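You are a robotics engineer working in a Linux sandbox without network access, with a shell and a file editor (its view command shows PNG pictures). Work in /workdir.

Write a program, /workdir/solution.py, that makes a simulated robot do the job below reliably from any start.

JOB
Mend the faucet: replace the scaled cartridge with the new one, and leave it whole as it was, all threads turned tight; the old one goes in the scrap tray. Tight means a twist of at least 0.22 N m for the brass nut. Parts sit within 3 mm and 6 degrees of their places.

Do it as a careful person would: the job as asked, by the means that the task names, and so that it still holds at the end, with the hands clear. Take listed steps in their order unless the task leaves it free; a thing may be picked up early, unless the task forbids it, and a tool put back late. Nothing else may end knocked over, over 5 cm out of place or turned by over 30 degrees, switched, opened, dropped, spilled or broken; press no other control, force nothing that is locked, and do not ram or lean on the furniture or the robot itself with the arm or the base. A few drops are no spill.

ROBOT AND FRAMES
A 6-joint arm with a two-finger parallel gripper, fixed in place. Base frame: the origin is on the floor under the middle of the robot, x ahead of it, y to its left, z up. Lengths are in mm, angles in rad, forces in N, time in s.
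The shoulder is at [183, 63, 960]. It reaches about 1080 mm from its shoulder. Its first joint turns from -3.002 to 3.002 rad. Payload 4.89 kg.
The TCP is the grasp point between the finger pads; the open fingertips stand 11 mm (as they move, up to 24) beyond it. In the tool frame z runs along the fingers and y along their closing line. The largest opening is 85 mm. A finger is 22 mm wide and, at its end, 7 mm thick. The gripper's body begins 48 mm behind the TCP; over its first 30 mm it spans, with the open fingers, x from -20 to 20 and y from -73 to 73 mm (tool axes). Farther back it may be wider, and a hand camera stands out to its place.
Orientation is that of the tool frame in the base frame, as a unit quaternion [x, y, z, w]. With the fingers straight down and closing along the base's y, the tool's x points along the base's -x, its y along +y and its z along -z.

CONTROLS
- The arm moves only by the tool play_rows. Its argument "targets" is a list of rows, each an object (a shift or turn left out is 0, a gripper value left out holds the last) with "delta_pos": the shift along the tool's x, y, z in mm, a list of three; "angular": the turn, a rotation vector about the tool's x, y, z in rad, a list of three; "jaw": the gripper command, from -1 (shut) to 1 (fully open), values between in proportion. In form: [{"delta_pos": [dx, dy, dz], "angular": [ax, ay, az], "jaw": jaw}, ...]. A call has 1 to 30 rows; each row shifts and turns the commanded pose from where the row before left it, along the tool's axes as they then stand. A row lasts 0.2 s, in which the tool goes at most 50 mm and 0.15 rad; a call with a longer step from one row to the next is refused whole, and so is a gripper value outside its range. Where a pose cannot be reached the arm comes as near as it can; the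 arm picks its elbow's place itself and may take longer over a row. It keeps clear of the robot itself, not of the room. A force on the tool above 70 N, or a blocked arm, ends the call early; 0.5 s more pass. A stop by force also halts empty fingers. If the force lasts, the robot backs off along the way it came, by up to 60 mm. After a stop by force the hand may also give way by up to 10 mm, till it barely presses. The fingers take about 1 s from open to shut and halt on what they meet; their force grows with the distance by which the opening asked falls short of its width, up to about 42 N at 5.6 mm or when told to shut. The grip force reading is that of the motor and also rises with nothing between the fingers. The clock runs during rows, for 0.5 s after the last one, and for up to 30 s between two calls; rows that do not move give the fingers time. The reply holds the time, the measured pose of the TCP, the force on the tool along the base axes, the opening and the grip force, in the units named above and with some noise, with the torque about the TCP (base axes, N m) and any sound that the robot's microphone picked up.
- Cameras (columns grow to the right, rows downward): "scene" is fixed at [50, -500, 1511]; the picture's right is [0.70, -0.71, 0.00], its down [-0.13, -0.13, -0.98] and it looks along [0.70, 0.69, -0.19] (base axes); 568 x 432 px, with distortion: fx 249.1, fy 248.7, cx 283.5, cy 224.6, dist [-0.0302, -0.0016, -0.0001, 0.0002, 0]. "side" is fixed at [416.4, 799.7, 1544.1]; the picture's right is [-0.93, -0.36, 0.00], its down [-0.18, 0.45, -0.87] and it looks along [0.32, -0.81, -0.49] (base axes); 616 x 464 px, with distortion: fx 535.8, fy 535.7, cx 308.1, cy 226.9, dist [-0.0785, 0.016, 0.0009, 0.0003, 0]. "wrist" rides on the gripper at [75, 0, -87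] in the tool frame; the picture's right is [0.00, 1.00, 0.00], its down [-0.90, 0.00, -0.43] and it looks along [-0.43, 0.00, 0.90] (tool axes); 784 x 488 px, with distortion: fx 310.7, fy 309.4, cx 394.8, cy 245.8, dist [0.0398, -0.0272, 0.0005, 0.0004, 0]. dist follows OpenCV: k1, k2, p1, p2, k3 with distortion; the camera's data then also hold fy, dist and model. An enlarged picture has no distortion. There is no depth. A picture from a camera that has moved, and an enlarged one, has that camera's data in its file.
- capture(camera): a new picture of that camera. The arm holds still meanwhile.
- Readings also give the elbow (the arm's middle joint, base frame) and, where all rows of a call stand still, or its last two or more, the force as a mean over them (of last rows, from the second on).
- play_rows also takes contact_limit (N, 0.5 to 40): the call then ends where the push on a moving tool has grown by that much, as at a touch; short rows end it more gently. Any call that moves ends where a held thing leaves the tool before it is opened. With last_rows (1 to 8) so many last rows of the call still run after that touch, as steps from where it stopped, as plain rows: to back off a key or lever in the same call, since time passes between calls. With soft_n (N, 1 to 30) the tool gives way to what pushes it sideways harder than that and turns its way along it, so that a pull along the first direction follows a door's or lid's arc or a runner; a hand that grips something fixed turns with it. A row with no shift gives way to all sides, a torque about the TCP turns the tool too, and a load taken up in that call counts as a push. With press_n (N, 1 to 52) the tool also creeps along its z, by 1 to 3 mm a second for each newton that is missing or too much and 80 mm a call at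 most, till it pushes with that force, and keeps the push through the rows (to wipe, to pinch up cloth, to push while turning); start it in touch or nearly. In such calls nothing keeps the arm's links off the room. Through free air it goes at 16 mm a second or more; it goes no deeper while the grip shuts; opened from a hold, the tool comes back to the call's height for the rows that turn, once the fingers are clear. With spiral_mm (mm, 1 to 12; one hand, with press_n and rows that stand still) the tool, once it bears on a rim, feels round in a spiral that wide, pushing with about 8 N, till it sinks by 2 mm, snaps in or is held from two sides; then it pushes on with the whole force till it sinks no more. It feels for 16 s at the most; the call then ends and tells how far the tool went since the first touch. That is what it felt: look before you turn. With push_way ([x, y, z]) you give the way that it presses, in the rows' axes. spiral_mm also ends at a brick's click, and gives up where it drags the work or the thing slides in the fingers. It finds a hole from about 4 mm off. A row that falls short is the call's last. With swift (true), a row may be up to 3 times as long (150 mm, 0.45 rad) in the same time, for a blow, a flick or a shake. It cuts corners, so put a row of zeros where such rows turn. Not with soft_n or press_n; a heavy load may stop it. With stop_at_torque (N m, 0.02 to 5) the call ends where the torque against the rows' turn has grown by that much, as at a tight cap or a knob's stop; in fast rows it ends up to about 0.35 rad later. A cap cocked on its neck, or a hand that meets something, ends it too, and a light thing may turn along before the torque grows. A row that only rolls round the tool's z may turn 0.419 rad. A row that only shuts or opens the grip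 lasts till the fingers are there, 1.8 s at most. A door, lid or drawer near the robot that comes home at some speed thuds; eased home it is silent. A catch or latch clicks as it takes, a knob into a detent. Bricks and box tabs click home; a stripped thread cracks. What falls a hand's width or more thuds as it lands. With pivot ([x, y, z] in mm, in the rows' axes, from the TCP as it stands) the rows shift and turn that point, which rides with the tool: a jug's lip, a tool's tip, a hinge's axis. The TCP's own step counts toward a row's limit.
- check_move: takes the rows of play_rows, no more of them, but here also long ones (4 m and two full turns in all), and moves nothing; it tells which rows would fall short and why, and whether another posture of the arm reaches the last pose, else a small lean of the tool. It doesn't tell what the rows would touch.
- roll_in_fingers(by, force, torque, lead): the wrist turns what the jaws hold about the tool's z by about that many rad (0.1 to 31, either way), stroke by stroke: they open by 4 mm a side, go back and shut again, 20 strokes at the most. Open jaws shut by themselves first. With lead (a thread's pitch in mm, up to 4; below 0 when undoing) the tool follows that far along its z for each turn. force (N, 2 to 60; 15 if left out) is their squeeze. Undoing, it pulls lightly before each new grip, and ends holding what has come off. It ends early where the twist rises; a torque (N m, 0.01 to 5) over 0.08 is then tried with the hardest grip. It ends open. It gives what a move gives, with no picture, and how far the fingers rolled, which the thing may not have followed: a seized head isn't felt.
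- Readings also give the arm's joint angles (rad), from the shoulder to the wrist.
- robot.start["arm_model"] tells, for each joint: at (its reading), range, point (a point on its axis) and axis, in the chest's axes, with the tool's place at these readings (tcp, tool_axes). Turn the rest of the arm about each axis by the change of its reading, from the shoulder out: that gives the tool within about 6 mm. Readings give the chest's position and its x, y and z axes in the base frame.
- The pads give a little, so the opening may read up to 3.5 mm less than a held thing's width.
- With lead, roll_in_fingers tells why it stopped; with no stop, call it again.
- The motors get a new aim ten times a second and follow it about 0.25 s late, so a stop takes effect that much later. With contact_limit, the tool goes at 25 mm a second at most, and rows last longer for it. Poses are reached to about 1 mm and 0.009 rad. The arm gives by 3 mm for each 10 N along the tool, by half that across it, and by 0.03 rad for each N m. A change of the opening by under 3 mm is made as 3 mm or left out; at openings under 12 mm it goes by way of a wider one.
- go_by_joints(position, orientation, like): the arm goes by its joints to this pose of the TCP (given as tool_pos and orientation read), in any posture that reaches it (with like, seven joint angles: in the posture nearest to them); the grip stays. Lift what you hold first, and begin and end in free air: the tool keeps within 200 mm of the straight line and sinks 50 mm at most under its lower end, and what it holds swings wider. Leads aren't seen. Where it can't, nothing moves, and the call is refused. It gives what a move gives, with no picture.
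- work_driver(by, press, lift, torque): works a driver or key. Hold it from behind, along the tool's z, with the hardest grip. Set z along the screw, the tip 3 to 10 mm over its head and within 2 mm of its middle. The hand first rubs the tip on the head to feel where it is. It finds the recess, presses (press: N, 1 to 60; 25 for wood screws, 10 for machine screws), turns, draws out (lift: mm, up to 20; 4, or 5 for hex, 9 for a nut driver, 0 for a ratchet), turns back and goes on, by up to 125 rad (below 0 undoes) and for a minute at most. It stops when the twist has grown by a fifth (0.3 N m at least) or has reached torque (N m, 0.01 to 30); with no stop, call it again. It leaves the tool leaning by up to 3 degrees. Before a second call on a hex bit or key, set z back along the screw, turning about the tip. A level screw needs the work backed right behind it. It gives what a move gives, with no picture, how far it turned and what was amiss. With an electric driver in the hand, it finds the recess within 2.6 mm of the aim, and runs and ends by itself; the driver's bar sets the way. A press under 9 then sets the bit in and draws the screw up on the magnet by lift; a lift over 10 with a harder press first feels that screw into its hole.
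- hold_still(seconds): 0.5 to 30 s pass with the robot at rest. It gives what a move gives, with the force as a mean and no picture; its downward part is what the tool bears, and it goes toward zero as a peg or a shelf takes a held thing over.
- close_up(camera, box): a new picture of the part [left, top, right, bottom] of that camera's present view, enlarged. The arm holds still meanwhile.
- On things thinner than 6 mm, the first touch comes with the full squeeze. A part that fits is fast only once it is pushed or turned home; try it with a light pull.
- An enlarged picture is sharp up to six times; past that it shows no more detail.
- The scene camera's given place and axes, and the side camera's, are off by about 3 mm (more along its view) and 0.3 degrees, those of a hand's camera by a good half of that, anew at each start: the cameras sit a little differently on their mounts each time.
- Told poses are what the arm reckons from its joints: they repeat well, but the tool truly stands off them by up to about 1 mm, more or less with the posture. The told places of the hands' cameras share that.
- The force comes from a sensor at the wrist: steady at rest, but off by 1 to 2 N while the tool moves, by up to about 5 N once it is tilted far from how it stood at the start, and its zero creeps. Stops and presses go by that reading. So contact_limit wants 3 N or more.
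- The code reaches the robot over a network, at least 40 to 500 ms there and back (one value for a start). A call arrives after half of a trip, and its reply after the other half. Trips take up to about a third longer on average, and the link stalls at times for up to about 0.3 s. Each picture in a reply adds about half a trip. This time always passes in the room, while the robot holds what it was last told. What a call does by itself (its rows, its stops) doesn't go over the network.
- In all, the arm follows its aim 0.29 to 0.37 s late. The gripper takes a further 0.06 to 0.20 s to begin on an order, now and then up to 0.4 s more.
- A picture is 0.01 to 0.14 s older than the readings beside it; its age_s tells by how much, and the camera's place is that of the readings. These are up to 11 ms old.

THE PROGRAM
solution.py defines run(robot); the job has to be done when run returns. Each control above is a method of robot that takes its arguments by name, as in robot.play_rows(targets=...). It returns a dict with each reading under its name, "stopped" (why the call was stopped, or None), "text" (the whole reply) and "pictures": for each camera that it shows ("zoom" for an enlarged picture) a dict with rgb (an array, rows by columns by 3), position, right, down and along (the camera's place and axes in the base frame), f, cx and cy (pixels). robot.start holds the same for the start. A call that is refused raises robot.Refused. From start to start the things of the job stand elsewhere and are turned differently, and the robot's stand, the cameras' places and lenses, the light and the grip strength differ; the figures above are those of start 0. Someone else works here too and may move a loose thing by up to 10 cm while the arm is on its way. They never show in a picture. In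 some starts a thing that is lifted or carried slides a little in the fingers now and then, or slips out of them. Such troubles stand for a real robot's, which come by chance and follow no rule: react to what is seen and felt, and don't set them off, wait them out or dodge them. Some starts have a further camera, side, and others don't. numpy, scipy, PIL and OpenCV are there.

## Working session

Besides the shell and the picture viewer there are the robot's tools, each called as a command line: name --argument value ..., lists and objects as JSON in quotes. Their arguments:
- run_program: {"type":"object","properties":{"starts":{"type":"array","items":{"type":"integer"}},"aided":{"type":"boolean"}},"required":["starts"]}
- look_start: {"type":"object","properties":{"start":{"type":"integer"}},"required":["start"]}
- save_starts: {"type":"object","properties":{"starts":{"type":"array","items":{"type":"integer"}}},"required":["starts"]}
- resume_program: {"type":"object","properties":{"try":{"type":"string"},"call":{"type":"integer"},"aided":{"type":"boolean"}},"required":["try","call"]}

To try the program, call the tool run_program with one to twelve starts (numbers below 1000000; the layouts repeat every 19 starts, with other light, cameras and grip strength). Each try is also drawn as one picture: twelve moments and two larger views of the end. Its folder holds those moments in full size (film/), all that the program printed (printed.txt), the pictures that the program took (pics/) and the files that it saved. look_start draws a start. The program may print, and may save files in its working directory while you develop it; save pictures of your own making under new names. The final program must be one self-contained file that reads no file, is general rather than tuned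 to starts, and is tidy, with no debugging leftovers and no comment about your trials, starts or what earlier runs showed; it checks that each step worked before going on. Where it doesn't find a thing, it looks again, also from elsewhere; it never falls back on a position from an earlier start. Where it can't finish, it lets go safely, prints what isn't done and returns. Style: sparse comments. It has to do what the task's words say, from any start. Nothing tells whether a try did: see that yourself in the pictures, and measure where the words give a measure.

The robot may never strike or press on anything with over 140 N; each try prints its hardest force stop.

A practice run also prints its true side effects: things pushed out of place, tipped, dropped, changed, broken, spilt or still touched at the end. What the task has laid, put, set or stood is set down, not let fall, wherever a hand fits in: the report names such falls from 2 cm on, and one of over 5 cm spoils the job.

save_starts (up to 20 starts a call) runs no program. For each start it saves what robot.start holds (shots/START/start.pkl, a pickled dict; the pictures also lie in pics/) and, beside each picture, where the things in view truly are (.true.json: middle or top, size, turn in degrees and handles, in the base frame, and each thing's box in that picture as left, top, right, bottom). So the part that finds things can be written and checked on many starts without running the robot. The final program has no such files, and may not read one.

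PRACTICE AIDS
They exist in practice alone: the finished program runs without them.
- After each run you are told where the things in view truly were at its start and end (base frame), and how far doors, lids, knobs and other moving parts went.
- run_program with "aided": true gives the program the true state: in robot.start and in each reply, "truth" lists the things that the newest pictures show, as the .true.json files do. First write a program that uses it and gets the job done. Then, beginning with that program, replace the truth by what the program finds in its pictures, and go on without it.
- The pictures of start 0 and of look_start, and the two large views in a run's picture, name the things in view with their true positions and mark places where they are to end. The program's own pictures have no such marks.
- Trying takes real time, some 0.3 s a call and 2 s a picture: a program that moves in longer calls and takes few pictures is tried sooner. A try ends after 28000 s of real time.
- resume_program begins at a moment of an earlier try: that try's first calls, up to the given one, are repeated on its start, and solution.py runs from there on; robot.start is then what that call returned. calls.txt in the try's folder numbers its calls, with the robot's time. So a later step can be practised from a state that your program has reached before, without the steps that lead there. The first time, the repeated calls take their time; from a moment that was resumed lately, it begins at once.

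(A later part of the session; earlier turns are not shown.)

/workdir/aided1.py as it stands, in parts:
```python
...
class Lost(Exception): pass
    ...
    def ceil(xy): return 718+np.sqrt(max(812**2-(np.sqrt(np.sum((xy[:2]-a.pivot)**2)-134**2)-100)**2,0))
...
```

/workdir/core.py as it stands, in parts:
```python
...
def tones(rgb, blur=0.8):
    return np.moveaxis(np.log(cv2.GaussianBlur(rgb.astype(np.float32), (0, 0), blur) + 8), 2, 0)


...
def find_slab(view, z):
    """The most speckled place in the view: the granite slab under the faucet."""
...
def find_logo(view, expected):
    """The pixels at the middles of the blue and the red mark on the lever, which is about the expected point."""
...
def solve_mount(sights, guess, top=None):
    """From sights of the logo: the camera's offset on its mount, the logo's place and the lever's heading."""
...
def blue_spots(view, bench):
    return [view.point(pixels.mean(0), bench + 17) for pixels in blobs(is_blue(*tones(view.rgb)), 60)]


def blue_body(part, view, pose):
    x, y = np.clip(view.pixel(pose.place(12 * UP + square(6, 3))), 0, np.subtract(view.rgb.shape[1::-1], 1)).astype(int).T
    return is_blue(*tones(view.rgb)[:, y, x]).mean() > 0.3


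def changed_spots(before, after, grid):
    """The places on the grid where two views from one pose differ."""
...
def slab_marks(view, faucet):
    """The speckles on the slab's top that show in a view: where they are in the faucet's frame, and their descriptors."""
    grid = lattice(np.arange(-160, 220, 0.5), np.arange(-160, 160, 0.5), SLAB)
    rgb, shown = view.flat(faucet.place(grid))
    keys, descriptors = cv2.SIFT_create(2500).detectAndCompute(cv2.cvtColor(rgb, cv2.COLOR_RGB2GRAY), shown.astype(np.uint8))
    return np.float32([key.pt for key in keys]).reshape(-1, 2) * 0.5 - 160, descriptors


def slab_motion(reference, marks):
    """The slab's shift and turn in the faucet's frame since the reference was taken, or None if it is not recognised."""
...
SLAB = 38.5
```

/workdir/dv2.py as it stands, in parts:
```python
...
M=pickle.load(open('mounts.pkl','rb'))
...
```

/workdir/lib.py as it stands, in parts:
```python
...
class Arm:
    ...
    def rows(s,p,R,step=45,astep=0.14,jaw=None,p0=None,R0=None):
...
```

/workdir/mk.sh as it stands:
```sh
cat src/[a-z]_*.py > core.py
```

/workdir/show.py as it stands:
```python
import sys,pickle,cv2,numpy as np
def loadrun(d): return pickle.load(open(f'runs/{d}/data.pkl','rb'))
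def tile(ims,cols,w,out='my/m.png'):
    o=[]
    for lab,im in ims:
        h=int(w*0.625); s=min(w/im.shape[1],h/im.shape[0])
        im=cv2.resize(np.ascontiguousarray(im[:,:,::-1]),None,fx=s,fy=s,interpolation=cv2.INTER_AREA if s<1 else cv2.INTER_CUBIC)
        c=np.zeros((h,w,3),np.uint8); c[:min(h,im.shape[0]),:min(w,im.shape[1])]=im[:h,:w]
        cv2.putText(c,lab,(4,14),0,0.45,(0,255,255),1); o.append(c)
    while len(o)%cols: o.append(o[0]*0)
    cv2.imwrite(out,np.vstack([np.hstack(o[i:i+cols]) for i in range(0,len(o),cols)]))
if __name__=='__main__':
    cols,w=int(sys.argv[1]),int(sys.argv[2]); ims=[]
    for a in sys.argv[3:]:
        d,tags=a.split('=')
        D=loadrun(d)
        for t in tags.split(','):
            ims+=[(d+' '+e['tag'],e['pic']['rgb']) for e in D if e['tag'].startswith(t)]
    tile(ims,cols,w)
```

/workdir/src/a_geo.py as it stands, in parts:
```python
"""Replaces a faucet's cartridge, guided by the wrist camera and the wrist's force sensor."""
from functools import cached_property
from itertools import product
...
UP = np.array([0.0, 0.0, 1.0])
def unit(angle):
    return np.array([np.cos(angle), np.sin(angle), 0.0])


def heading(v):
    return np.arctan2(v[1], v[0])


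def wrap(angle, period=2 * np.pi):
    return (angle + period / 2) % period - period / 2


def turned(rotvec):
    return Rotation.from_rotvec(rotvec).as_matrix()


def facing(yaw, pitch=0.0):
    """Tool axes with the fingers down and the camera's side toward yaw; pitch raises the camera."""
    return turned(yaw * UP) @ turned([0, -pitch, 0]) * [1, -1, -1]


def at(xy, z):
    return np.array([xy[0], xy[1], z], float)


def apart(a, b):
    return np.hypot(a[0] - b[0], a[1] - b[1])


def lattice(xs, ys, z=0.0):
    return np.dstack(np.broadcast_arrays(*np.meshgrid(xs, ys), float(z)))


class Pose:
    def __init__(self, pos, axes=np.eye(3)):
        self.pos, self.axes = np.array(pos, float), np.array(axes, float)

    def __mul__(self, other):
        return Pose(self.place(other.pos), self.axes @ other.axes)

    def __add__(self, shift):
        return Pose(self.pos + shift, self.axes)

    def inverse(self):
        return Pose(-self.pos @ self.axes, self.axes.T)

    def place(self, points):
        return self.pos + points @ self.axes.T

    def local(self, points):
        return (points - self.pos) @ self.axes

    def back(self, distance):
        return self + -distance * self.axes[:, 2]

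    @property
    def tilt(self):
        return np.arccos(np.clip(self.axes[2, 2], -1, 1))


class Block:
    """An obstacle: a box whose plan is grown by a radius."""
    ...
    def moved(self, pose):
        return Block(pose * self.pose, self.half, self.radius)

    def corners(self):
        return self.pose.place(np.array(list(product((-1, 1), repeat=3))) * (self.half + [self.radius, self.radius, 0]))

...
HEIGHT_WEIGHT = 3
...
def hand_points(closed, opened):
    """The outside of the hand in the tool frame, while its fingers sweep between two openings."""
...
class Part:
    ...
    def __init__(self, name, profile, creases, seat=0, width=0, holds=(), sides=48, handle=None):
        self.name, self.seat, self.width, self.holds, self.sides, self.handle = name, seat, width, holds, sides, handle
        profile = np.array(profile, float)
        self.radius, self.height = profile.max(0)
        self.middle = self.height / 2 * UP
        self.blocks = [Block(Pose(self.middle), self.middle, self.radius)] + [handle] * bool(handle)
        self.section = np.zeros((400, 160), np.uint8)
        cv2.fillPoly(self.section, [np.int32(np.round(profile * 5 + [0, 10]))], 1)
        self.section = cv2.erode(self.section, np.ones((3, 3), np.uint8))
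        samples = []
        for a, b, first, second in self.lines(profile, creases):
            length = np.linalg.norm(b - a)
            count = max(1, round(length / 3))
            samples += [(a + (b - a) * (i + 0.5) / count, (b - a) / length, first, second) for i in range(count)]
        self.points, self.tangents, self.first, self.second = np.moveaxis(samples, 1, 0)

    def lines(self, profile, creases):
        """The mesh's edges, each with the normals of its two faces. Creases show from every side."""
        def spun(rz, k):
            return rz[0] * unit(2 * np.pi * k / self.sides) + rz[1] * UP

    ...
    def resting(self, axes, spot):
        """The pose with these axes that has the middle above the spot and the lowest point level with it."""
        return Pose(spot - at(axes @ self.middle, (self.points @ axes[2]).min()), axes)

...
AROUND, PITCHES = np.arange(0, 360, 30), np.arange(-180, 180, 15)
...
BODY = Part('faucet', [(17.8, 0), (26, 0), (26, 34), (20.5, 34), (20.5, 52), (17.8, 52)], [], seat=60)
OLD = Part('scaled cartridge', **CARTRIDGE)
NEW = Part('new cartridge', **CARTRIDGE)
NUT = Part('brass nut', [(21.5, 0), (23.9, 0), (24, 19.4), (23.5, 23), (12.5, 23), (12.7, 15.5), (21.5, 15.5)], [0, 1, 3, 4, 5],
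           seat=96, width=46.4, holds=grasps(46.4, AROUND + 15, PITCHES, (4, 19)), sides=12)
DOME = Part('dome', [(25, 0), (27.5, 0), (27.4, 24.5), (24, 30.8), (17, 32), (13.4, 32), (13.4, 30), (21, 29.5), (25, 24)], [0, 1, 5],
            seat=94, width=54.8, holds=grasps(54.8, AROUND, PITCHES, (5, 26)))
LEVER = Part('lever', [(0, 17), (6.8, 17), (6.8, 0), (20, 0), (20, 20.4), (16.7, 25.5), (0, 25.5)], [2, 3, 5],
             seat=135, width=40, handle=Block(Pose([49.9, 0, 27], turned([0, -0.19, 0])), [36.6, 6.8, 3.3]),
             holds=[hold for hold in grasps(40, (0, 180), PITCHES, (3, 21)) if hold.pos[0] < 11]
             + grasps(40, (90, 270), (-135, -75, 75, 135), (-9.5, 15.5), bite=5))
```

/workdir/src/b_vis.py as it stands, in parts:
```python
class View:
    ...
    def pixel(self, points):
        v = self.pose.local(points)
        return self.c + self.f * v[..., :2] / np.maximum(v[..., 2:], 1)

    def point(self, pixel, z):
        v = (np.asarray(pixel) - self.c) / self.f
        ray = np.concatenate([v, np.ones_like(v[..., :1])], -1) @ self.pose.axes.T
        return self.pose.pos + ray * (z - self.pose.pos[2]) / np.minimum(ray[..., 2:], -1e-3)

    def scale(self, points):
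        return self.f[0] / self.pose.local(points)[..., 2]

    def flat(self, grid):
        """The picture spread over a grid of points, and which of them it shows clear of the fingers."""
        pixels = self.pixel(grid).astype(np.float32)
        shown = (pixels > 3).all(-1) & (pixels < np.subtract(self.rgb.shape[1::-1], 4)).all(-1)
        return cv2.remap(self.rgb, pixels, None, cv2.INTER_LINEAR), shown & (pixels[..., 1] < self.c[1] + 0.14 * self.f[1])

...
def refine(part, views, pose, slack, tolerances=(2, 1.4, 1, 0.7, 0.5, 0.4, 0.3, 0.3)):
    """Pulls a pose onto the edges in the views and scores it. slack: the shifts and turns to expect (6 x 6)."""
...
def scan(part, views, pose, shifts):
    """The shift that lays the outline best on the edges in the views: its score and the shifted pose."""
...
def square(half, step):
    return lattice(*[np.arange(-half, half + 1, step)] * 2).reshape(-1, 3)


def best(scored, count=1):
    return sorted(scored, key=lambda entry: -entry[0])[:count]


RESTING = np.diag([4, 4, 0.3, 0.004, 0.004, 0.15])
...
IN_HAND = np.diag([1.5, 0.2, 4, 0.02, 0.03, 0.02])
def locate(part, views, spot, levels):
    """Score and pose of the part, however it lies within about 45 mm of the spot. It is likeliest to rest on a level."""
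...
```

```bash
cd /workdir; python3 - <<'E'
p='src/a_geo.py'; s=open(p).read()
s=s.replace("    return np.array([np.cos(angle), np.sin(angle), 0.0])","    return np.stack([np.cos(angle), np.sin(angle), 0.0 * angle], -1)")
s=s.replace("    return np.arctan2(v[1], v[0])","    return np.arctan2(v[..., 1], v[..., 0])")
s=s.replace("    return np.hypot(a[0] - b[0], a[1] - b[1])","    return np.hypot(a[..., 0] - b[..., 0], a[..., 1] - b[..., 1])")
s=s.replace("""    @property
    def tilt(self):""","""    def spun(self, angle):
        return Pose(self.pos, self.axes @ turned(angle * UP))

    def level_with(self, z):
        return Pose(at(self.pos, z), self.axes)

    @property
    def tilt(self):""")
s=s.replace("""        self.points, self.tangents, self.first, self.second = np.moveaxis(samples, 1, 0)
""","""        self.points, self.tangents, self.first, self.second = np.moveaxis(samples, 1, 0)
        self.corners = np.vstack([block.corners() for block in self.blocks])
""")
open(p,'w').write(s)
E
cat > src/d_arm.py <<'E'


SHOULDER, REACH, ROLL = np.array([60.0, 0.0, 960.0]), 812, np.radians(150)


def posture(tool):
    """For tool poses: the arm's bearing, its stretch, the last joint's angle and the height of the wrist's inner joint."""
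    x, _, z = tool.axes.T
    wrist = tool.pos - 242 * z - SHOULDER
    bearing = heading(wrist) - np.arcsin(134 / np.maximum(apart(wrist, UP), 134))
    side = unit(bearing + np.pi / 2)
    link = np.cross(z, side)
    link /= np.linalg.norm(link, axis=-1, keepdims=True)
    joint = wrist - 100 * link - 134 * side
    return bearing, np.linalg.norm(joint, axis=-1), np.arctan2(np.cross(x, link) @ z, -link @ x), joint[..., 2] + SHOULDER[2]


def outward(point):
    return unit(heading(point - SHOULDER))


def within_reach(tool):
    for _ in range(4):
        tool = tool + -max(posture(tool)[1] - REACH, 0) * outward(tool.pos)
    return tool


def upright(point, roll=0.0):
    """The tool pose with the fingers down and the last joint at roll."""
    return Pose(point, facing(posture(Pose(point, facing(0)))[0] + np.pi - roll))


def overview(bearing):
    return Pose(SHOULDER + 520 * unit(bearing) + 330 * UP, facing(bearing + np.pi, -0.3))


def coordinates(tool):
    """Place, yaw and lean. A straight line in these never takes the last joint past its limits."""
    lean = np.cross(-UP, tool.axes[:, 2])
    lean *= (np.pi - tool.tilt) / max(np.linalg.norm(lean), 1e-9)
    bearing, _, roll, _ = posture(tool)
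    near = bearing + np.pi - roll
    return np.r_[tool.pos, near + wrap(heading(turned(-lean) @ tool.axes[:, 0]) - near), lean[:2]]


def posed(c):
    return Pose(c[:3], turned([c[4], c[5], 0]) @ facing(c[3]))


def route(start, goal, step, turn):
    a, b = coordinates(start), coordinates(goal)
    count = np.ceil(max(np.linalg.norm((b - a)[:3]) / step, np.linalg.norm((b - a)[3:]) / turn))
    return [posed(c) for c in np.linspace(a, b, max(int(count), 1) + 1)]


class Arm:
    def __init__(self, robot):
        self.robot, self.reading, self.mount, self.heard = robot, robot.start, np.zeros(6), ''
        self.aim = self.pose
        self.lens = View(robot.start['pictures']['wrist'], self.mount)
        self.camera = self.pose.inverse() * self.lens.told

    @property
    def pose(self):
        return Pose(self.reading['tool_pos'], Rotation.from_quat(self.reading['orientation']).as_matrix())

    @property
    def opening(self):
        return self.reading['opening']

    @property
    def roll(self):
        return self.reading['joint angles'][-1]

    @property
    def gripping(self):
        return self.opening > 5 and self.reading['grasp_force'] > 7

    def play(self, rows, **limits):
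        """Plays rows and tells why they stopped, if they did."""
        for i in range(0, len(rows), 30):
            self.reading = self.robot.play_rows(targets=rows[i:i + 30], **limits)
            self.heard += str(self.reading.get('heard') or '')
            stopped = self.reading['stopped'] or 'out of reach' in self.reading['text'] and 'a pose was out of reach'
            if stopped:
                self.aim = self.pose
                return stopped
        return None

    def go(self, goal, step=32, turn=0.14, loaded=False, **limits):
        """Goes straight to a pose, drawn in where that is too far out. A loaded hand stands off its aim."""
        poses = [self.aim] + [within_reach(pose) for pose in route(self.aim, goal, step, turn)[1:]]
        moves = [a.inverse() * b for a, b in zip(poses, poses[1:])]
        stopped = self.play([{'delta_pos': move.pos.round(4).tolist(),
                              'angular': Rotation.from_matrix(move.axes).as_rotvec().round(6).tolist()} for move in moves], **limits)
        if not stopped:
            self.aim = poses[-1] if loaded else posed(0.7 * coordinates(poses[-1]) + 0.3 * coordinates(self.pose))
        return stopped

    def set_jaws(self, opening):
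        self.play([{'jaw': float(np.clip(opening / 42.5 - 1, -1, 1))}])

    def look(self, point=None, half=60):
        """A picture from the wrist; given a point, enlarged to about half (mm) above and below it."""
        if point is None:
            return View(self.robot.capture(camera='wrist')['pictures']['wrist'], self.mount)
        self.lens.pose = self.pose * self.camera
        size = np.array(self.lens.rgb.shape[1::-1])
        half = size * np.clip(half * self.lens.scale(point) / size[1], 0.08, 0.5)
        centre = np.clip(self.lens.pixel(point), half, size - half)
        box = np.r_[centre - half, centre + half].astype(int).tolist()
        return View(self.robot.close_up(camera='wrist', box=box)['pictures']['zoom'], self.mount)
E
cat > src/e_room.py <<'E'


APPROACH, PLAY, LEAN, CELL, TRAY_FLOOR = 55, 12, 1.1, 3, 4
SLAB_BLOCK = Block(Pose([30, 0, SLAB / 2]), [100, 64, SLAB / 2])
FAUCET_BLOCKS = [SLAB_BLOCK, Block(Pose([0, 0, 47]), [0, 0, 47], 27), Block(Pose([0, 0, 103]), [0, 0, 9], 20.5),
                 Block(Pose([100, 0, 86], turned([0, -0.32, 0])), [80, 12, 12]), Block(Pose([186, 0, 100]), [0, 0, 22], 13)]
TRAY_BLOCKS = [Block(Pose([side * x, side * y, 14]), half) for x, y, half in ((83, 0, [2, 62, 14]), (0, 60.5, [85, 2, 14]))
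               for side in (-1, 1)]


def aligned(hold):
    return hold.tilt > np.pi - 0.2


class Room:
    """What is known of the bench and the things on it. The faucet's frame is on its axis, on the bench, with x along the spout."""

    def __init__(self, faucet):
        self.faucet, self.bench, self.tray = faucet, faucet.pos[2], None
        self.seated, self.lying, self.obstacles = [OLD, NUT, DOME, LEVER], {}, []
        self.grid = lattice(*[np.arange(-600, 600, CELL)] * 2) + faucet.pos
        self.bare = self.slab_reference = None

    def map_bench(self, views):
        """Notes how far each place is from anything that lacks the colour of the bench around the faucet."""
        bare, distance = False, apart(self.grid, self.faucet.pos)
        ring = (distance < 190) & (SLAB_BLOCK.moved(self.faucet).gap(self.grid) > 25)
        for view in views:
            rgb, shown = view.flat(self.grid)
            chroma = np.moveaxis(np.diff(tones(rgb, 1.2), axis=0), 0, 2)
            bare = bare | shown & (np.abs(chroma - np.median(chroma[ring & shown], 0)).max(2) < 0.06)
        bare = cv2.morphologyEx(bare.astype(np.uint8), cv2.MORPH_CLOSE, np.ones((5, 5)))
        _, labels = cv2.connectedComponents(cv2.erode(bare, np.ones((7, 7))))
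        top = labels == np.bincount(labels[ring])[1:].argmax() + 1
        self.bare = CELL * cv2.distanceTransform(cv2.dilate(top.astype(np.uint8), np.ones((7, 7))), cv2.DIST_L2, 5)

    def follow_faucet(self, view):
        """The slab is not fixed to the bench, and may creep when the nut is turned."""
        marks = slab_marks(view, self.faucet)
        self.slab_reference = self.slab_reference or marks
        self.faucet = self.faucet * (slab_motion(self.slab_reference, marks) or Pose(0 * UP))

    def seat(self, part):
        return self.faucet + part.seat * UP

    def screens(self, part):
        return [(other, self.seat(other)) for other in [BODY, *self.seated[:1]] if other is not part]

    def on_faucet(self, pose):
        return apart(pose.pos, self.faucet.pos) < 25 and pose.pos[2] > self.bench + BODY.seat

    def in_tray(self, points):
        return (np.abs(self.tray.local(points)[..., :2]) < [81, 58]).all(-1)

    def level(self, points):
        on_slab = SLAB_BLOCK.moved(self.faucet).gap(points * [1, 1, 0] + (self.bench + 1) * UP) < 0
        return self.bench + SLAB * on_slab + TRAY_FLOOR * self.in_tray(points)

    def margin(self, points):
        x, y = np.moveaxis(np.clip((points - self.grid[0, 0])[..., :2] / CELL, 0, len(self.grid) - 1).astype(int), -1, 0)
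        return self.bare[y, x]

    def clearance(self, points, skip=None):
        placed = [(FAUCET_BLOCKS, self.faucet)] + [(TRAY_BLOCKS, self.tray)] * bool(self.tray)
        placed += [(part.blocks, self.seat(part)) for part in self.seated if part is not skip]
        placed += [(part.blocks, pose) for part, pose in self.lying.items() if part is not skip]
        blocks = [block.moved(pose) for blocks, pose in placed for block in blocks] + self.obstacles
        return np.min([block.gap(points).min(-1) for block in blocks], 0)

    def cruise(self, tools, body):
        """The least height at which a body in the tool frame passes over everything along these poses."""
        z = self.bench + 90 - min((body @ tool.axes[2]).min() for tool in tools)
        while self.clearance(np.vstack([within_reach(tool.level_with(z)).place(body) for tool in tools])) < 16 * HEIGHT_WEIGHT:
            z += 4
        return z

    def merit(self, part, tool, shifts=0 * UP):
        """How well the hand fits around a part at tool poses, and when shifted from them; -inf where it does not."""
        _, stretch, roll, wrist = posture(tool + 30 * UP)
        hand = hand_points(part.width, part.width + PLAY) @ tool.axes.T
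        points = tool.pos[..., None, :] + (hand[:, None] + shifts).reshape(-1, 3)
        gap, heights, lean = self.clearance(points, part), points[..., 2] - self.bench, np.pi - tool.tilt
        fits = (gap > 2) & (heights.min(-1) > 1) & (260 < stretch) & (stretch < REACH) & (abs(roll) < ROLL) & (lean < LEAN)
        in_clutter = ((self.margin(points) == 0) & (heights < 45)).sum(-1).clip(0, 40)
        merit = np.minimum(gap, 30) - 20 * lean - 2 * abs(roll) - 0.3 * in_clutter
        return np.where(fits & (wrist > self.bench + 120), merit, -np.inf)

    def choose_hold(self, part, pose, for_fitting):
        """The best hold on a part. For fitting: one along its axis, or else one that lets it be put down more upright."""
        def merit(hold):
            tool = pose * hold
            back = -APPROACH * tool.axes[:, 2]
            return self.merit(part, tool, np.array([0 * UP, back / 2, back, back + 40 * UP, back + 80 * UP]))

        holds = [(merit(hold), hold) for hold in part.holds if (pose * hold).tilt > np.pi - LEAN]
        holds = [(merit, hold) for merit, hold in best(holds, 20) if merit > -np.inf]
        if any(aligned(hold) for _, hold in holds):
            holds = [(merit, hold) for merit, hold in holds if aligned(hold)]
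        elif for_fitting:
            holds = [(merit + self.choose_rest(part, hold, self.bench_spots())[0], hold) for merit, hold in holds]
        return best(holds)[0][1] if holds else None

    def bench_spots(self):
        spots = self.grid[::6, ::6].reshape(-1, 3)
        return spots[self.margin(spots) > min(55, 0.7 * self.bare.max())]

    def tray_spots(self):
        return self.tray.place(lattice(np.arange(-50, 51, 10), np.arange(-30, 31, 10), TRAY_FLOOR).reshape(-1, 3))

    def choose_rest(self, part, hold, spots):
        """Merit and pose of the best place among the spots to put a held part down, as upright as the hold allows."""
        for tilt in np.radians([0, *[35] * bool(part.handle), 90, 180]):
            options = []
            for lean, yaw in product({-tilt, tilt}, np.radians(AROUND)):
                rest = part.resting(turned(yaw * UP) @ turned(lean * hold.axes[:, 1]), spots)
                if (rest * hold).tilt > np.pi - LEAN and not (part.handle and abs(rest.axes[2, 0]) > 0.3):
                    points = rest.pos[:, None] + part.corners @ rest.axes.T
                    gap = self.clearance(points, part)
                    merit = self.merit(part, rest * hold) + np.minimum(gap, 50) + 0.5 * np.minimum(self.margin(points).min(1), 70)
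                    merit = np.where(gap > 5, merit - 0.04 * apart(spots, self.faucet.pos), -np.inf)
                    options.append((merit.max() - 300 * tilt, Pose(rest.pos[merit.argmax()], rest.axes)))
            if options and best(options)[0][0] > -np.inf:
                return best(options)[0]
        return -np.inf, None
E
cat > src/f_job.py <<'E'


CLOSED_TIP, LEVER_TOP, STEM_TOP, COLLAR_TOP, THREAD, PITCH = 24.6, 160.5, 152, 112, 6, 2
SEEN, SEEN_SEATED, TIGHT = 0.43, 0.38, 0.36


class Setback(Exception):
    """A step went wrong, and may be tried again."""


class Impasse(Exception):
    """There is no use in trying a step again."""


class Hand:
    """Moves about the room and keeps track of the part in the fingers. Strays are parts that have to be looked for."""

    def __init__(self, robot):
        self.arm, self.room = Arm(robot), None
        self.held = self.hold = None
        self.strays = set()

    @property
    def held_pose(self):
        return self.arm.pose * self.hold.inverse()

    def move(self, goal, **how):
        """Goes straight to a pose; true if one of the limits given stopped it."""
        stopped = self.arm.go(goal, **how)
        if self.held and not self.arm.gripping:
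            part, self.held = self.held, None
            self.arm.robot.hold_still(seconds=2)
            self.lose(part, Pose(at(self.arm.pose.pos, self.room.bench)))
            raise Setback(f'the {part.name} slipped out of the fingers')
        if stopped and not {'contact_limit', 'stop_at_torque'} & set(how):
            raise Setback(stopped)
        return bool(stopped)

    def lose(self, part, near):
        self.room.seated = [other for other in self.room.seated if other is not part]
        self.room.lying[part] = near
        self.strays.add(part)

    def travel(self, goal):
        here, body = self.arm.aim, hand_points(self.arm.opening, 85)
        if self.held:
            body = np.vstack([body, self.hold.local(np.vstack([self.held.corners, self.held.points[::20]]))])
        z = self.room.cruise(route(here, goal, 20, 0.3), body)
        for pose in [here.level_with(z)] * int(z > here.pos[2] + 1) + [goal.level_with(z)] * int(z > goal.pos[2] + 1) + [goal]:
            self.move(pose)

    def clasp(self, part, hard=False):
        self.arm.set_jaws(0 if hard else part.width - 3.5)
        if not self.arm.gripping or abs(self.arm.opening - part.width) > 3:
            raise Setback(f'the fingers did not close on the {part.name} as they should')

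    def release(self):
        """Opens the fingers and draws them back."""
        if self.held:
            self.lose(self.held, self.held_pose)
            self.held = None
        self.arm.set_jaws(self.arm.opening + PLAY)
        self.move(self.arm.pose.back(APPROACH), step=15)

    def check_hold(self):
        """Sees whether the part has slid in the fingers."""
        part, tool, pose = self.held, self.arm.pose, self.held_pose
        view = self.arm.look(pose.place(part.middle), 50)
        slack = np.kron(np.eye(2), tool.axes) @ IN_HAND
        score, seen = best(refine(part, [view], pose + -slide * UP, slack) for slide in (0, 4, 8))[0]
        shift = seen.pos - pose.pos
        if score > 0.4 and (apart(shift, UP) > 1.2 or abs(shift[2]) > 4 or Rotation.from_matrix(seen.axes.T @ pose.axes).magnitude() > 0.03):
            self.hold = seen.inverse() * tool


class Finder(Hand):
    def survey(self):
        self.room = Room(self.measure_faucet(*self.sight_logo()))
        self.references = self.overlook()
        self.room.map_bench(self.references)
        self.find_tray()
        blue = [spot for view in self.references for spot in blue_spots(view, self.room.bench)]
        self.lose(NEW, Pose(at(min(blue + [self.room.faucet.pos + 300 * UP], key=lambda spot: np.linalg.norm(spot - self.room.faucet.pos)), self.room.bench)))
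        self.search(NEW)

    def sight_logo(self):
        for bearing in heading(self.arm.pose.pos - SHOULDER) + np.array([0, 0.5, -0.5, 1, -1, 1.5, -1.5]):
            self.move(overview(np.clip(bearing, -2, 2)))
            guess = at(find_slab(self.arm.look(), SHOULDER[2] - 40), SHOULDER[2] + 80)
            self.move(overview(np.clip(heading(guess - SHOULDER), -2, 2)))
            view = self.arm.look(guess, 130)
            pixels = find_logo(view, guess)
            if pixels is not None:
                blue, red = view.point(pixels, guess[2])
                return (view, pixels), red, heading(red - blue) - np.pi / 2
        raise Impasse('the faucet was not found')

    def measure_faucet(self, sight, logo, yaw):
        """Sights the logo from all round, which also calibrates the camera, and touches it for its height."""
        sights, out = [sight], outward(logo)
        stations = [(170 * UP - 90 * out + 110 * np.cross(UP, out), 0), (90 * UP - 60 * out, 0)]
        for offset, roll in stations + [(40 * UP, roll) for roll in (2.6, 1, -0.55, -2.1)]:
            self.move(upright(logo + offset, roll))
            view = self.arm.look(logo, 0.6 * offset[2])
            pixels = find_logo(view, logo)
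            if pixels is not None:
                sights.append((view, pixels))
                self.arm.mount, logo, yaw = solve_mount(sights, [*logo, yaw])
            if len(sights) < 2:
                raise Setback('the mark on the lever was lost from sight')
        self.arm.set_jaws(0)
        if len(sights) < 6 or not self.move(self.arm.aim.level_with(logo[2] + CLOSED_TIP - 8), step=1.5, contact_limit=4):
            raise Setback('the faucet could not be measured')
        self.arm.mount, logo, yaw = solve_mount(sights, [*logo, yaw], self.arm.pose.pos[2] - CLOSED_TIP)
        self.move(self.arm.aim + 20 * UP)
        self.arm.set_jaws(85)
        return Pose(logo - LEVER_TOP * UP, turned(yaw * UP))

    def look_from(self, pose, *zoom):
        self.travel(pose)
        if self.arm.opening < 80:
            self.arm.set_jaws(85)
        return self.arm.look(*zoom)

    def overlook(self):
        return [self.look_from(overview(heading(self.room.grid.mean((0, 1)) - SHOULDER) + side)) for side in (-0.28, 0.28)]

    def find_tray(self):
        bearing = heading((self.room.tray or self.room.faucet).pos - SHOULDER)
        for side in (0, 0.3, -0.3, 0.7, -0.7):
            tray = find_tray(self.look_from(overview(bearing + side)), self.room.bench)
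            if tray:
                self.room.tray = tray
                return
        raise Impasse('the scrap tray was not found')

    def inspect(self, part):
        """Looks down on the faucet and gives the pose of a part that should be on its seat."""
        axis = self.room.faucet.pos
        view = self.look_from(upright(axis + 208 * UP - 20 * outward(axis)), axis + 130 * UP, 60)
        self.room.follow_faucet(view)
        view.screens, seat = self.room.screens(part), self.room.seat(part)
        spins = np.arange(0, 2 * np.pi / part.sides, 0.14)
        score, pose = best(refine(part, [view], seat.spun(spin), SEATED) for spin in spins)[0]
        turn = heading(seat.local(pose.place(unit(0.0))) - seat.local(pose.pos))
        if score < SEEN_SEATED or np.linalg.norm(pose.pos - seat.pos) > 3 or part.handle and abs(turn) > 0.06:
            self.lose(part, seat)
            raise Setback(f'the {part.name} is not on its seat')
        return seat.spun(turn)

    def confirm(self, part):
        """From just above it, sees whether a part lies as it is thought to, and where exactly."""
        pose = self.room.lying[part]
        view = self.arm.look(pose.place(part.middle), 55)
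        view.screens = self.room.screens(part)
        score, pose = best(refine(part, [view], start, RESTING) for start in (pose, scan(part, [view], pose, square(12, 1.5))[1]))[0]
        if score < SEEN_SEATED:
            self.strays.add(part)
            return False
        self.room.lying[part] = pose
        self.strays.discard(part)
        return True

    def examine(self, part, spot, across):
        """Looks at a spot from two sides and gives the part's pose, if it is there."""
        room, out = self.room, outward(spot)
        middle = at(spot, max(room.bench + 205, spot[2] + 110)) - 35 * out
        views = [self.look_from(upright(middle + side * turned(across * UP) @ out), spot + 15 * UP, 80) for side in (-75, 75)]
        for view in views:
            view.screens = room.screens(part)
        score, pose = locate(part, views, spot, {spot[2], *room.level(spot + square(45, 15))})
        kind = part not in (OLD, NEW) or any(blue_body(part, view, pose) for view in views) == (part is NEW)
        return pose if score > SEEN and kind else None

    def likely_spots(self, part):
        room, last = self.room, self.room.lying[part].pos
        if apart(last, room.faucet.pos) < 60:
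            yield room.seat(part).pos
        yield at(last, room.level(last))
        grid = room.grid * [1, 1, 0] + (room.level(room.grid)[..., None] + 12) * UP
        views = self.overlook()
        spots = [spot for pair in zip(self.references, views) for spot in changed_spots(*pair, grid)]
        spots += [spot for view in views for spot in blue_spots(view, room.bench) if part is NEW]
        for group in (spots, last + square(160, 80)):
            for spot in sorted(group, key=lambda spot: apart(spot, last)):
                if apart(spot, SHOULDER) < 1050:
                    yield at(spot, room.level(spot))

    def search(self, part):
        for across in (np.pi / 2, 0.4):
            tried = []
            for spot in self.likely_spots(part):
                if all(np.linalg.norm(spot - other) > 25 for other in tried):
                    tried.append(spot)
                    pose = self.examine(part, spot, across)
                    if pose:
                        self.room.lying[part] = pose
                        self.strays.discard(part)
                        return
        raise Impasse(f'the {part.name} was not found')


class Fitter(Finder):
    def pick(self, part, for_fitting=False):
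        """Takes a part from its seat or from wherever it lies."""
        room = self.room
        if part in self.strays:
            self.search(part)
        seated = part in room.seated
        pose = self.inspect(part) if seated else room.lying[part]
        hold = room.choose_hold(part, pose, for_fitting)
        if hold is None:
            raise Impasse(f'the fingers cannot get at the {part.name}')
        self.arm.set_jaws(part.width + PLAY)
        self.travel((pose * hold).back(APPROACH))
        if not seated:
            if not self.confirm(part):
                raise Setback(f'the {part.name} is no longer where it was')
            pose = room.lying[part]
            self.move((pose * hold).back(APPROACH - 10))
        self.lose(part, pose)
        if self.move(pose * hold, step=5, contact_limit=7):
            raise Setback(f'the fingers met something on their way to the {part.name}')
        if room.on_faucet(pose):
            self.work_loose(part)
        self.clasp(part)
        del room.lying[part]
        self.strays.discard(part)
        self.held, self.hold = part, hold
        if not room.on_faucet(pose):
            self.move(self.arm.aim.back(APPROACH), step=5, contact_limit=15)

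    def work_loose(self, part):
        self.clasp(part, hard=part is not DOME)
        start = self.arm.aim
        if part is NUT:
            self.unscrew()
        elif self.move(start + 42 * UP, step=2, contact_limit=40) or self.arm.reading['wrist_force'][2] < -15:
            if self.arm.gripping:
                self.move(start, step=2, contact_limit=10)
            raise Setback(f'the {part.name} did not come away in the fingers')

    def twist(self, angle, rise=0.0, **how):
        """Turns the hand about the faucet's axis and follows the thread."""
        goal = Pose(at(self.room.faucet.pos, self.arm.aim.pos[2] + rise - PITCH * angle / (2 * np.pi)), self.arm.aim.axes)
        return self.move(goal.spun(angle), loaded=True, **how)

    def regrip(self, angle, height):
        """Lets go of the nut, which stands at this height above its seat, and takes it again further round."""
        self.arm.set_jaws(NUT.width + PLAY)
        grip = self.room.seat(NUT).pos + (height + next(filter(aligned, NUT.holds)).pos[2]) * UP
        self.move(Pose(grip, facing(heading(self.arm.aim.axes[:, 0]))), step=5)
        if angle:
            self.move(self.arm.aim.spun(angle), turn=0.4)
        self.clasp(NUT, hard=True)

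    def unscrew(self):
        height = 0
        for _ in range(8):
            stroke = self.arm.roll + ROLL
            self.twist(-stroke, rise=2.5)
            if not self.move(self.arm.aim + 30 * UP, step=2, contact_limit=5):
                return
            height = min(height + PITCH * stroke / (2 * np.pi), THREAD)
            self.regrip(2 * ROLL, height)
        raise Setback('the brass nut did not come off')

    def screw_on(self):
        """Runs the nut down its thread, the last turn slowly, and tightens it."""
        left = 2 * np.pi * THREAD / PITCH
        self.regrip(0, THREAD)
        while left > -7:
            start, quick = self.arm.roll, left > 2
            stroke = min(ROLL - start, left - 1.8) if quick else ROLL - start
            stopped = self.twist(stroke, rise=-1.0, turn=0.14 if quick else 0.03, stop_at_torque=0.4 if quick else 0.25)
            if stopped and self.tighten():
                return
            left -= max(self.arm.roll - start, 0.2)
            if self.arm.roll > ROLL - 0.1:
                self.regrip(-2 * ROLL, max(PITCH * left / (2 * np.pi), 0))
        raise Setback('the brass nut did not come tight')

    def tighten(self):
        def torque():
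            self.arm.play([{}])
            return self.arm.reading['torque'][2]

        for _ in range(15):
            self.move(self.arm.aim.spun(0.025), loaded=True)
            readings = [torque(), torque()]
            if np.mean(readings) > 0.2 and np.mean(readings + [torque() for _ in range(3)]) > TIGHT:
                return True
        return False

    def put_down(self, spots):
        part = self.held
        rest = self.room.choose_rest(part, self.hold, spots)[1]
        if rest is None:
            raise Impasse(f'there is no room to put the {part.name} down')
        self.travel(rest * self.hold + 55 * UP)
        self.check_hold()
        self.move(rest * self.hold + 45 * UP)
        self.move(rest * self.hold + -14 * UP, step=2.5, contact_limit=4)
        if self.held_pose.pos[2] > rest.pos[2] + 15:
            self.room.obstacles.append(Block(rest, [0, 0, 40], 25))
            raise Setback(f'something is in the way of the {part.name}')
        self.release()
        self.room.lying[part] = self.room.lying[part].level_with(rest.pos[2])
        self.confirm(part)

    def insert(self, part):
        """Lowers the held part onto the faucet till it stops, and lets go."""
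        seat = self.room.seat(part)
        if not part.handle:
            seat = seat.spun(heading(upright(seat.pos).axes[:, 0]) - heading((seat * self.hold).axes[:, 0]))
        top, entered, push = (COLLAR_TOP, 24, 25) if part is NEW else (STEM_TOP, 13, 10)
        above = seat.level_with(self.room.bench + top + 18)
        self.travel(above * self.hold)
        self.check_hold()
        self.move(above * self.hold + -6 * UP)
        for feel in (False, True):
            if feel:
                self.arm.play([{}] * 5, press_n=10, spiral_mm=4)
                self.arm.aim = self.arm.pose
            self.move(self.arm.aim.level_with((seat * self.hold).pos[2] - 22), step=2, contact_limit=push, loaded=True)
            if self.held_pose.pos[2] < seat.pos[2] + entered:
                return
        raise Setback(f'the {part.name} did not go onto the faucet')

    def press_home(self, part):
        """Pushes on a part's top with the closed fingers: the lever till it snaps, the cartridge till it is down."""
        top = self.room.seat(part).pos + (part.height + CLOSED_TIP) * UP
        self.arm.set_jaws(0)
        self.move(Pose(top - 8 * UP, self.arm.aim.axes), step=2, contact_limit=4)
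        home = False
        while not home and self.arm.reading['wrist_force'][2] < 50 and self.arm.aim.pos[2] > top[2] - 35:
            self.move(self.arm.aim + -3 * UP, step=1, loaded=True)
            down = self.arm.pose.pos[2] < top[2] + 1.5
            home = down and ('snap' in self.arm.heard if part is LEVER else self.arm.reading['wrist_force'][2] > 15)
        self.move(self.arm.pose + 15 * UP, step=5, loaded=True)
        if not home:
            raise Setback(f'the {part.name} did not go home')

    def remove(self, part):
        if part in self.strays:
            self.search(part)
        if part in self.room.seated or self.room.on_faucet(self.room.lying[part]):
            self.pick(part)
            self.put_down(self.room.bench_spots())

    def scrap(self, part):
        self.find_tray()
        self.pick(part)
        self.put_down(self.room.tray_spots())
        self.find_tray()
        if part in self.strays:
            self.search(part)
        if not self.room.in_tray(self.room.lying[part].place(part.points)).all():
            raise Setback(f'the {part.name} is not inside the tray')

    def fit(self, part):
        for _ in range(5):
            self.pick(part, for_fitting=True)
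            if aligned(self.hold):
                break
            self.put_down(self.room.bench_spots())
        else:
            raise Setback(f'the {part.name} is not upright yet')
        self.arm.heard = ''
        self.insert(part)
        if part is NUT:
            self.lose(part, self.held_pose)
            self.held = None
            self.screw_on()
        self.release()
        if part in (NEW, LEVER):
            self.press_home(part)
        self.inspect(part)
        del self.room.lying[part]
        self.strays.discard(part)
        self.room.seated.append(part)

    def let_go(self):
        if self.held:
            self.put_down(self.room.bench_spots())
        else:
            self.release()

    def attempt(self, step, *part, tries=10):
        for again in range(tries):
            try:
                if again:
                    self.let_go()
                return step(*part)
            except (Setback, self.arm.robot.Refused) as setback:
                print(f'Trying again: {setback}')
        raise Impasse('too many setbacks')


def run(robot):
    fitter = Fitter(robot)
    steps = [('survey the bench', fitter.survey)]
    steps += [(f'take off the {part.name}', fitter.remove, part) for part in (LEVER, DOME, NUT)]
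    steps += [(f'put the {OLD.name} in the scrap tray', fitter.scrap, OLD)]
    steps += [(f'fit the {part.name}', fitter.fit, part) for part in (NEW, NUT, DOME, LEVER)]
    try:
        while steps:
            fitter.attempt(*steps[0][1:])
            steps.pop(0)
        print('The faucet is mended.')
    except Impasse as impasse:
        print(f'Giving up: {impasse}. Not done: {", ".join(step[0] for step in steps)}.')
        with suppress(Impasse, Setback, robot.Refused):
            fitter.let_go()
    with suppress(Setback, robot.Refused):
        fitter.move(fitter.arm.aim.level_with(max(fitter.arm.aim.pos[2], SHOULDER[2] + 150)))
        fitter.move(overview(heading(fitter.arm.aim.pos - SHOULDER)))
E
sed -i 's/^from functools import cached_property/from contextlib import suppress\nfrom functools import cached_property/' src/a_geo.py
sed -i 's/^FREE = /SEATED = np.diag([1, 1, 2, 0.02, 0.02, 0.15])\nFREE = /' src/b_vis.py
sh mk.sh; python3 -c "import core"; cat > t16.py <<'E'
from dv2 import *
ims=[]
for s in range(12):
    d=f'020_start{s}'; m,ax,h=M[d][:3]; D=loadrun(d)
    R=Room(Pose(at(ax,880),turned(h*UP)))
    vs=views(d,'survey0')+views(d,'survey1')
    R.map_bench(vs); R.tray=find_tray(vs[1],880)
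    T=[e['truth'] for e in D if 'new cartridge' in e['truth']][0]['new cartridge']
    R.lying[NEW]=Pose(at(T['centre'],880))
    im=vs[1].flat(R.grid)[0].copy(); im[R.bare==0]//=2
    out=[]
    for part in (LEVER,DOME,NUT,OLD):
        t=time.time(); hold=R.choose_hold(part,R.seat(part),False); t1=time.time()
        R.seated.remove(part)
        me,rest=R.choose_rest(part,hold,R.tray_spots() if part is OLD else R.bench_spots())
        R.lying[part]=rest
        out.append(f"{part.name[:5]} j6 {posture(R.seat(part)*hold)[2]:.1f} {np.round(R.faucet.local(rest.pos)[:2])} m{me:.0f} r{apart(rest.pos,SHOULDER):.0f} {t1-t:.1f}/{time.time()-t1:.1f}s")
        for p in rest.place(part.points[::3]):
            x,y=((p-R.grid[0,0])[:2]/CELL).astype(int); im[y,x]=(0,255,0)
    print(s,len(R.bench_spots()),' | '.join(out))
    ims.append(im[::-1])
grid(ims,4)
E
python3 t16.py
```

```text
0 267 lever j6 1.3 [-150.  -47.] m104 r833 0.0/0.3s | dome j6 0.2 [-294.   44.] m103 r801 0.1/0.3s | brass j6 -0.0 [-402.    9.] m99 r886 0.1/0.3s | scale j6 0.2 [313.  -6.] m54 r796 0.1/0.1s
1 345 lever j6 1.3 [-240.  -11.] m105 r781 0.0/0.4s | dome j6 0.2 [-330.   61.] m101 r759 0.1/0.4s | brass j6 -0.0 [-384.  -29.] m99 r864 0.1/0.4s | scale j6 0.2 [314.  -5.] m54 r749 0.1/0.1s
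2 429 lever j6 1.3 [-255.   10.] m104 r833 0.0/0.4s | dome j6 0.2 [-343.   48.] m101 r839 0.1/0.5s | brass j6 -0.0 [-458.   61.] m96 r892 0.1/0.5s | scale j6 0.2 [314.  -5.] m50 r812 0.1/0.1s
3 436 lever j6 1.3 [-204.    9.] m106 r751 0.0/0.5s | dome j6 -0.2 [-305.   10.] m102 r788 0.1/0.4s | brass j6 0.0 [-407.   36.] m98 r815 0.1/0.4s | scale j6 -0.2 [315.   4.] m51 r773 0.1/0.1s
4 443 lever j6 1.3 [-280.   10.] m103 r889 0.0/0.4s | dome j6 0.3 [-381.   62.] m99 r891 0.1/0.4s | brass j6 -0.0 [-366.  456.] m91 r579 0.1/0.4s | scale j6 0.3 [314.  -5.] m50 r859 0.1/0.1s
5 383 lever j6 1.3 [-200.   35.] m107 r640 0.0/0.4s | dome j6 0.2 [-288.  -30.] m103 r737 0.1/0.4s | brass j6 -0.0 [-315.   72.] m101 r663 0.1/0.4s | scale j6 0.2 [315.  -2.] m50 r678 0.1/0.1s
6 404 lever j6 1.4 [-178.  -16.] m108 r707 0.0/0.4s | dome j6 -0.2 [-267.   49.] m104 r672 0.1/0.4s | brass j6 0.1 [-344.  -27.] m100 r772 0.1/0.4s | scale j6 -0.2 [315.  -8.] m51 r758 0.1/0.1s
7 497 lever j6 1.4 [-242.   22.] m105 r734 0.0/0.6s | dome j6 -0.2 [-344.  -28.] m101 r817 0.1/0.6s | brass j6 0.1 [-407.   61.] m98 r766 0.1/0.6s | scale j6 -0.2 [314.  -7.] m51 r802 0.1/0.1s
8 327 lever j6 1.3 [-301.   39.] m103 r662 0.0/0.3s | dome j6 -0.2 [-403.  -12.] m99 r758 0.1/0.4s | brass j6 0.0 [-263.  -50.] m97 r727 0.1/0.4s | scale j6 -0.2 [315.   2.] m51 r688 0.1/0.1s
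9 440 lever j6 1.4 [-280.   11.] m103 r871 0.0/0.5s | dome j6 -0.2 [-382.   37.] m99 r889 0.1/0.5s | brass j6 0.1 [359. 337.] m92 r584 0.1/0.5s | scale j6 -0.2 [315.   4.] m51 r866 0.1/0.1s
10 436 lever j6 1.4 [-216.   23.] m106 r790 0.0/0.5s | dome j6 -0.2 [-318.  -28.] m102 r873 0.1/0.5s | brass j6 0.0 [-279.   87.] m100 r753 0.1/0.5s | scale j6 -0.2 [315.   4.] m51 r819 0.1/0.1s
11 406 lever j6 1.4 [-318.  -29.] m102 r873 0.0/0.4s | dome j6 -0.2 [-407.   35.] m98 r857 0.1/0.4s | brass j6 0.0 [-509.   61.] m94 r892 0.1/0.4s | scale j6 -0.2 [314.   5.] m51 r818 0.1/0.1s
```

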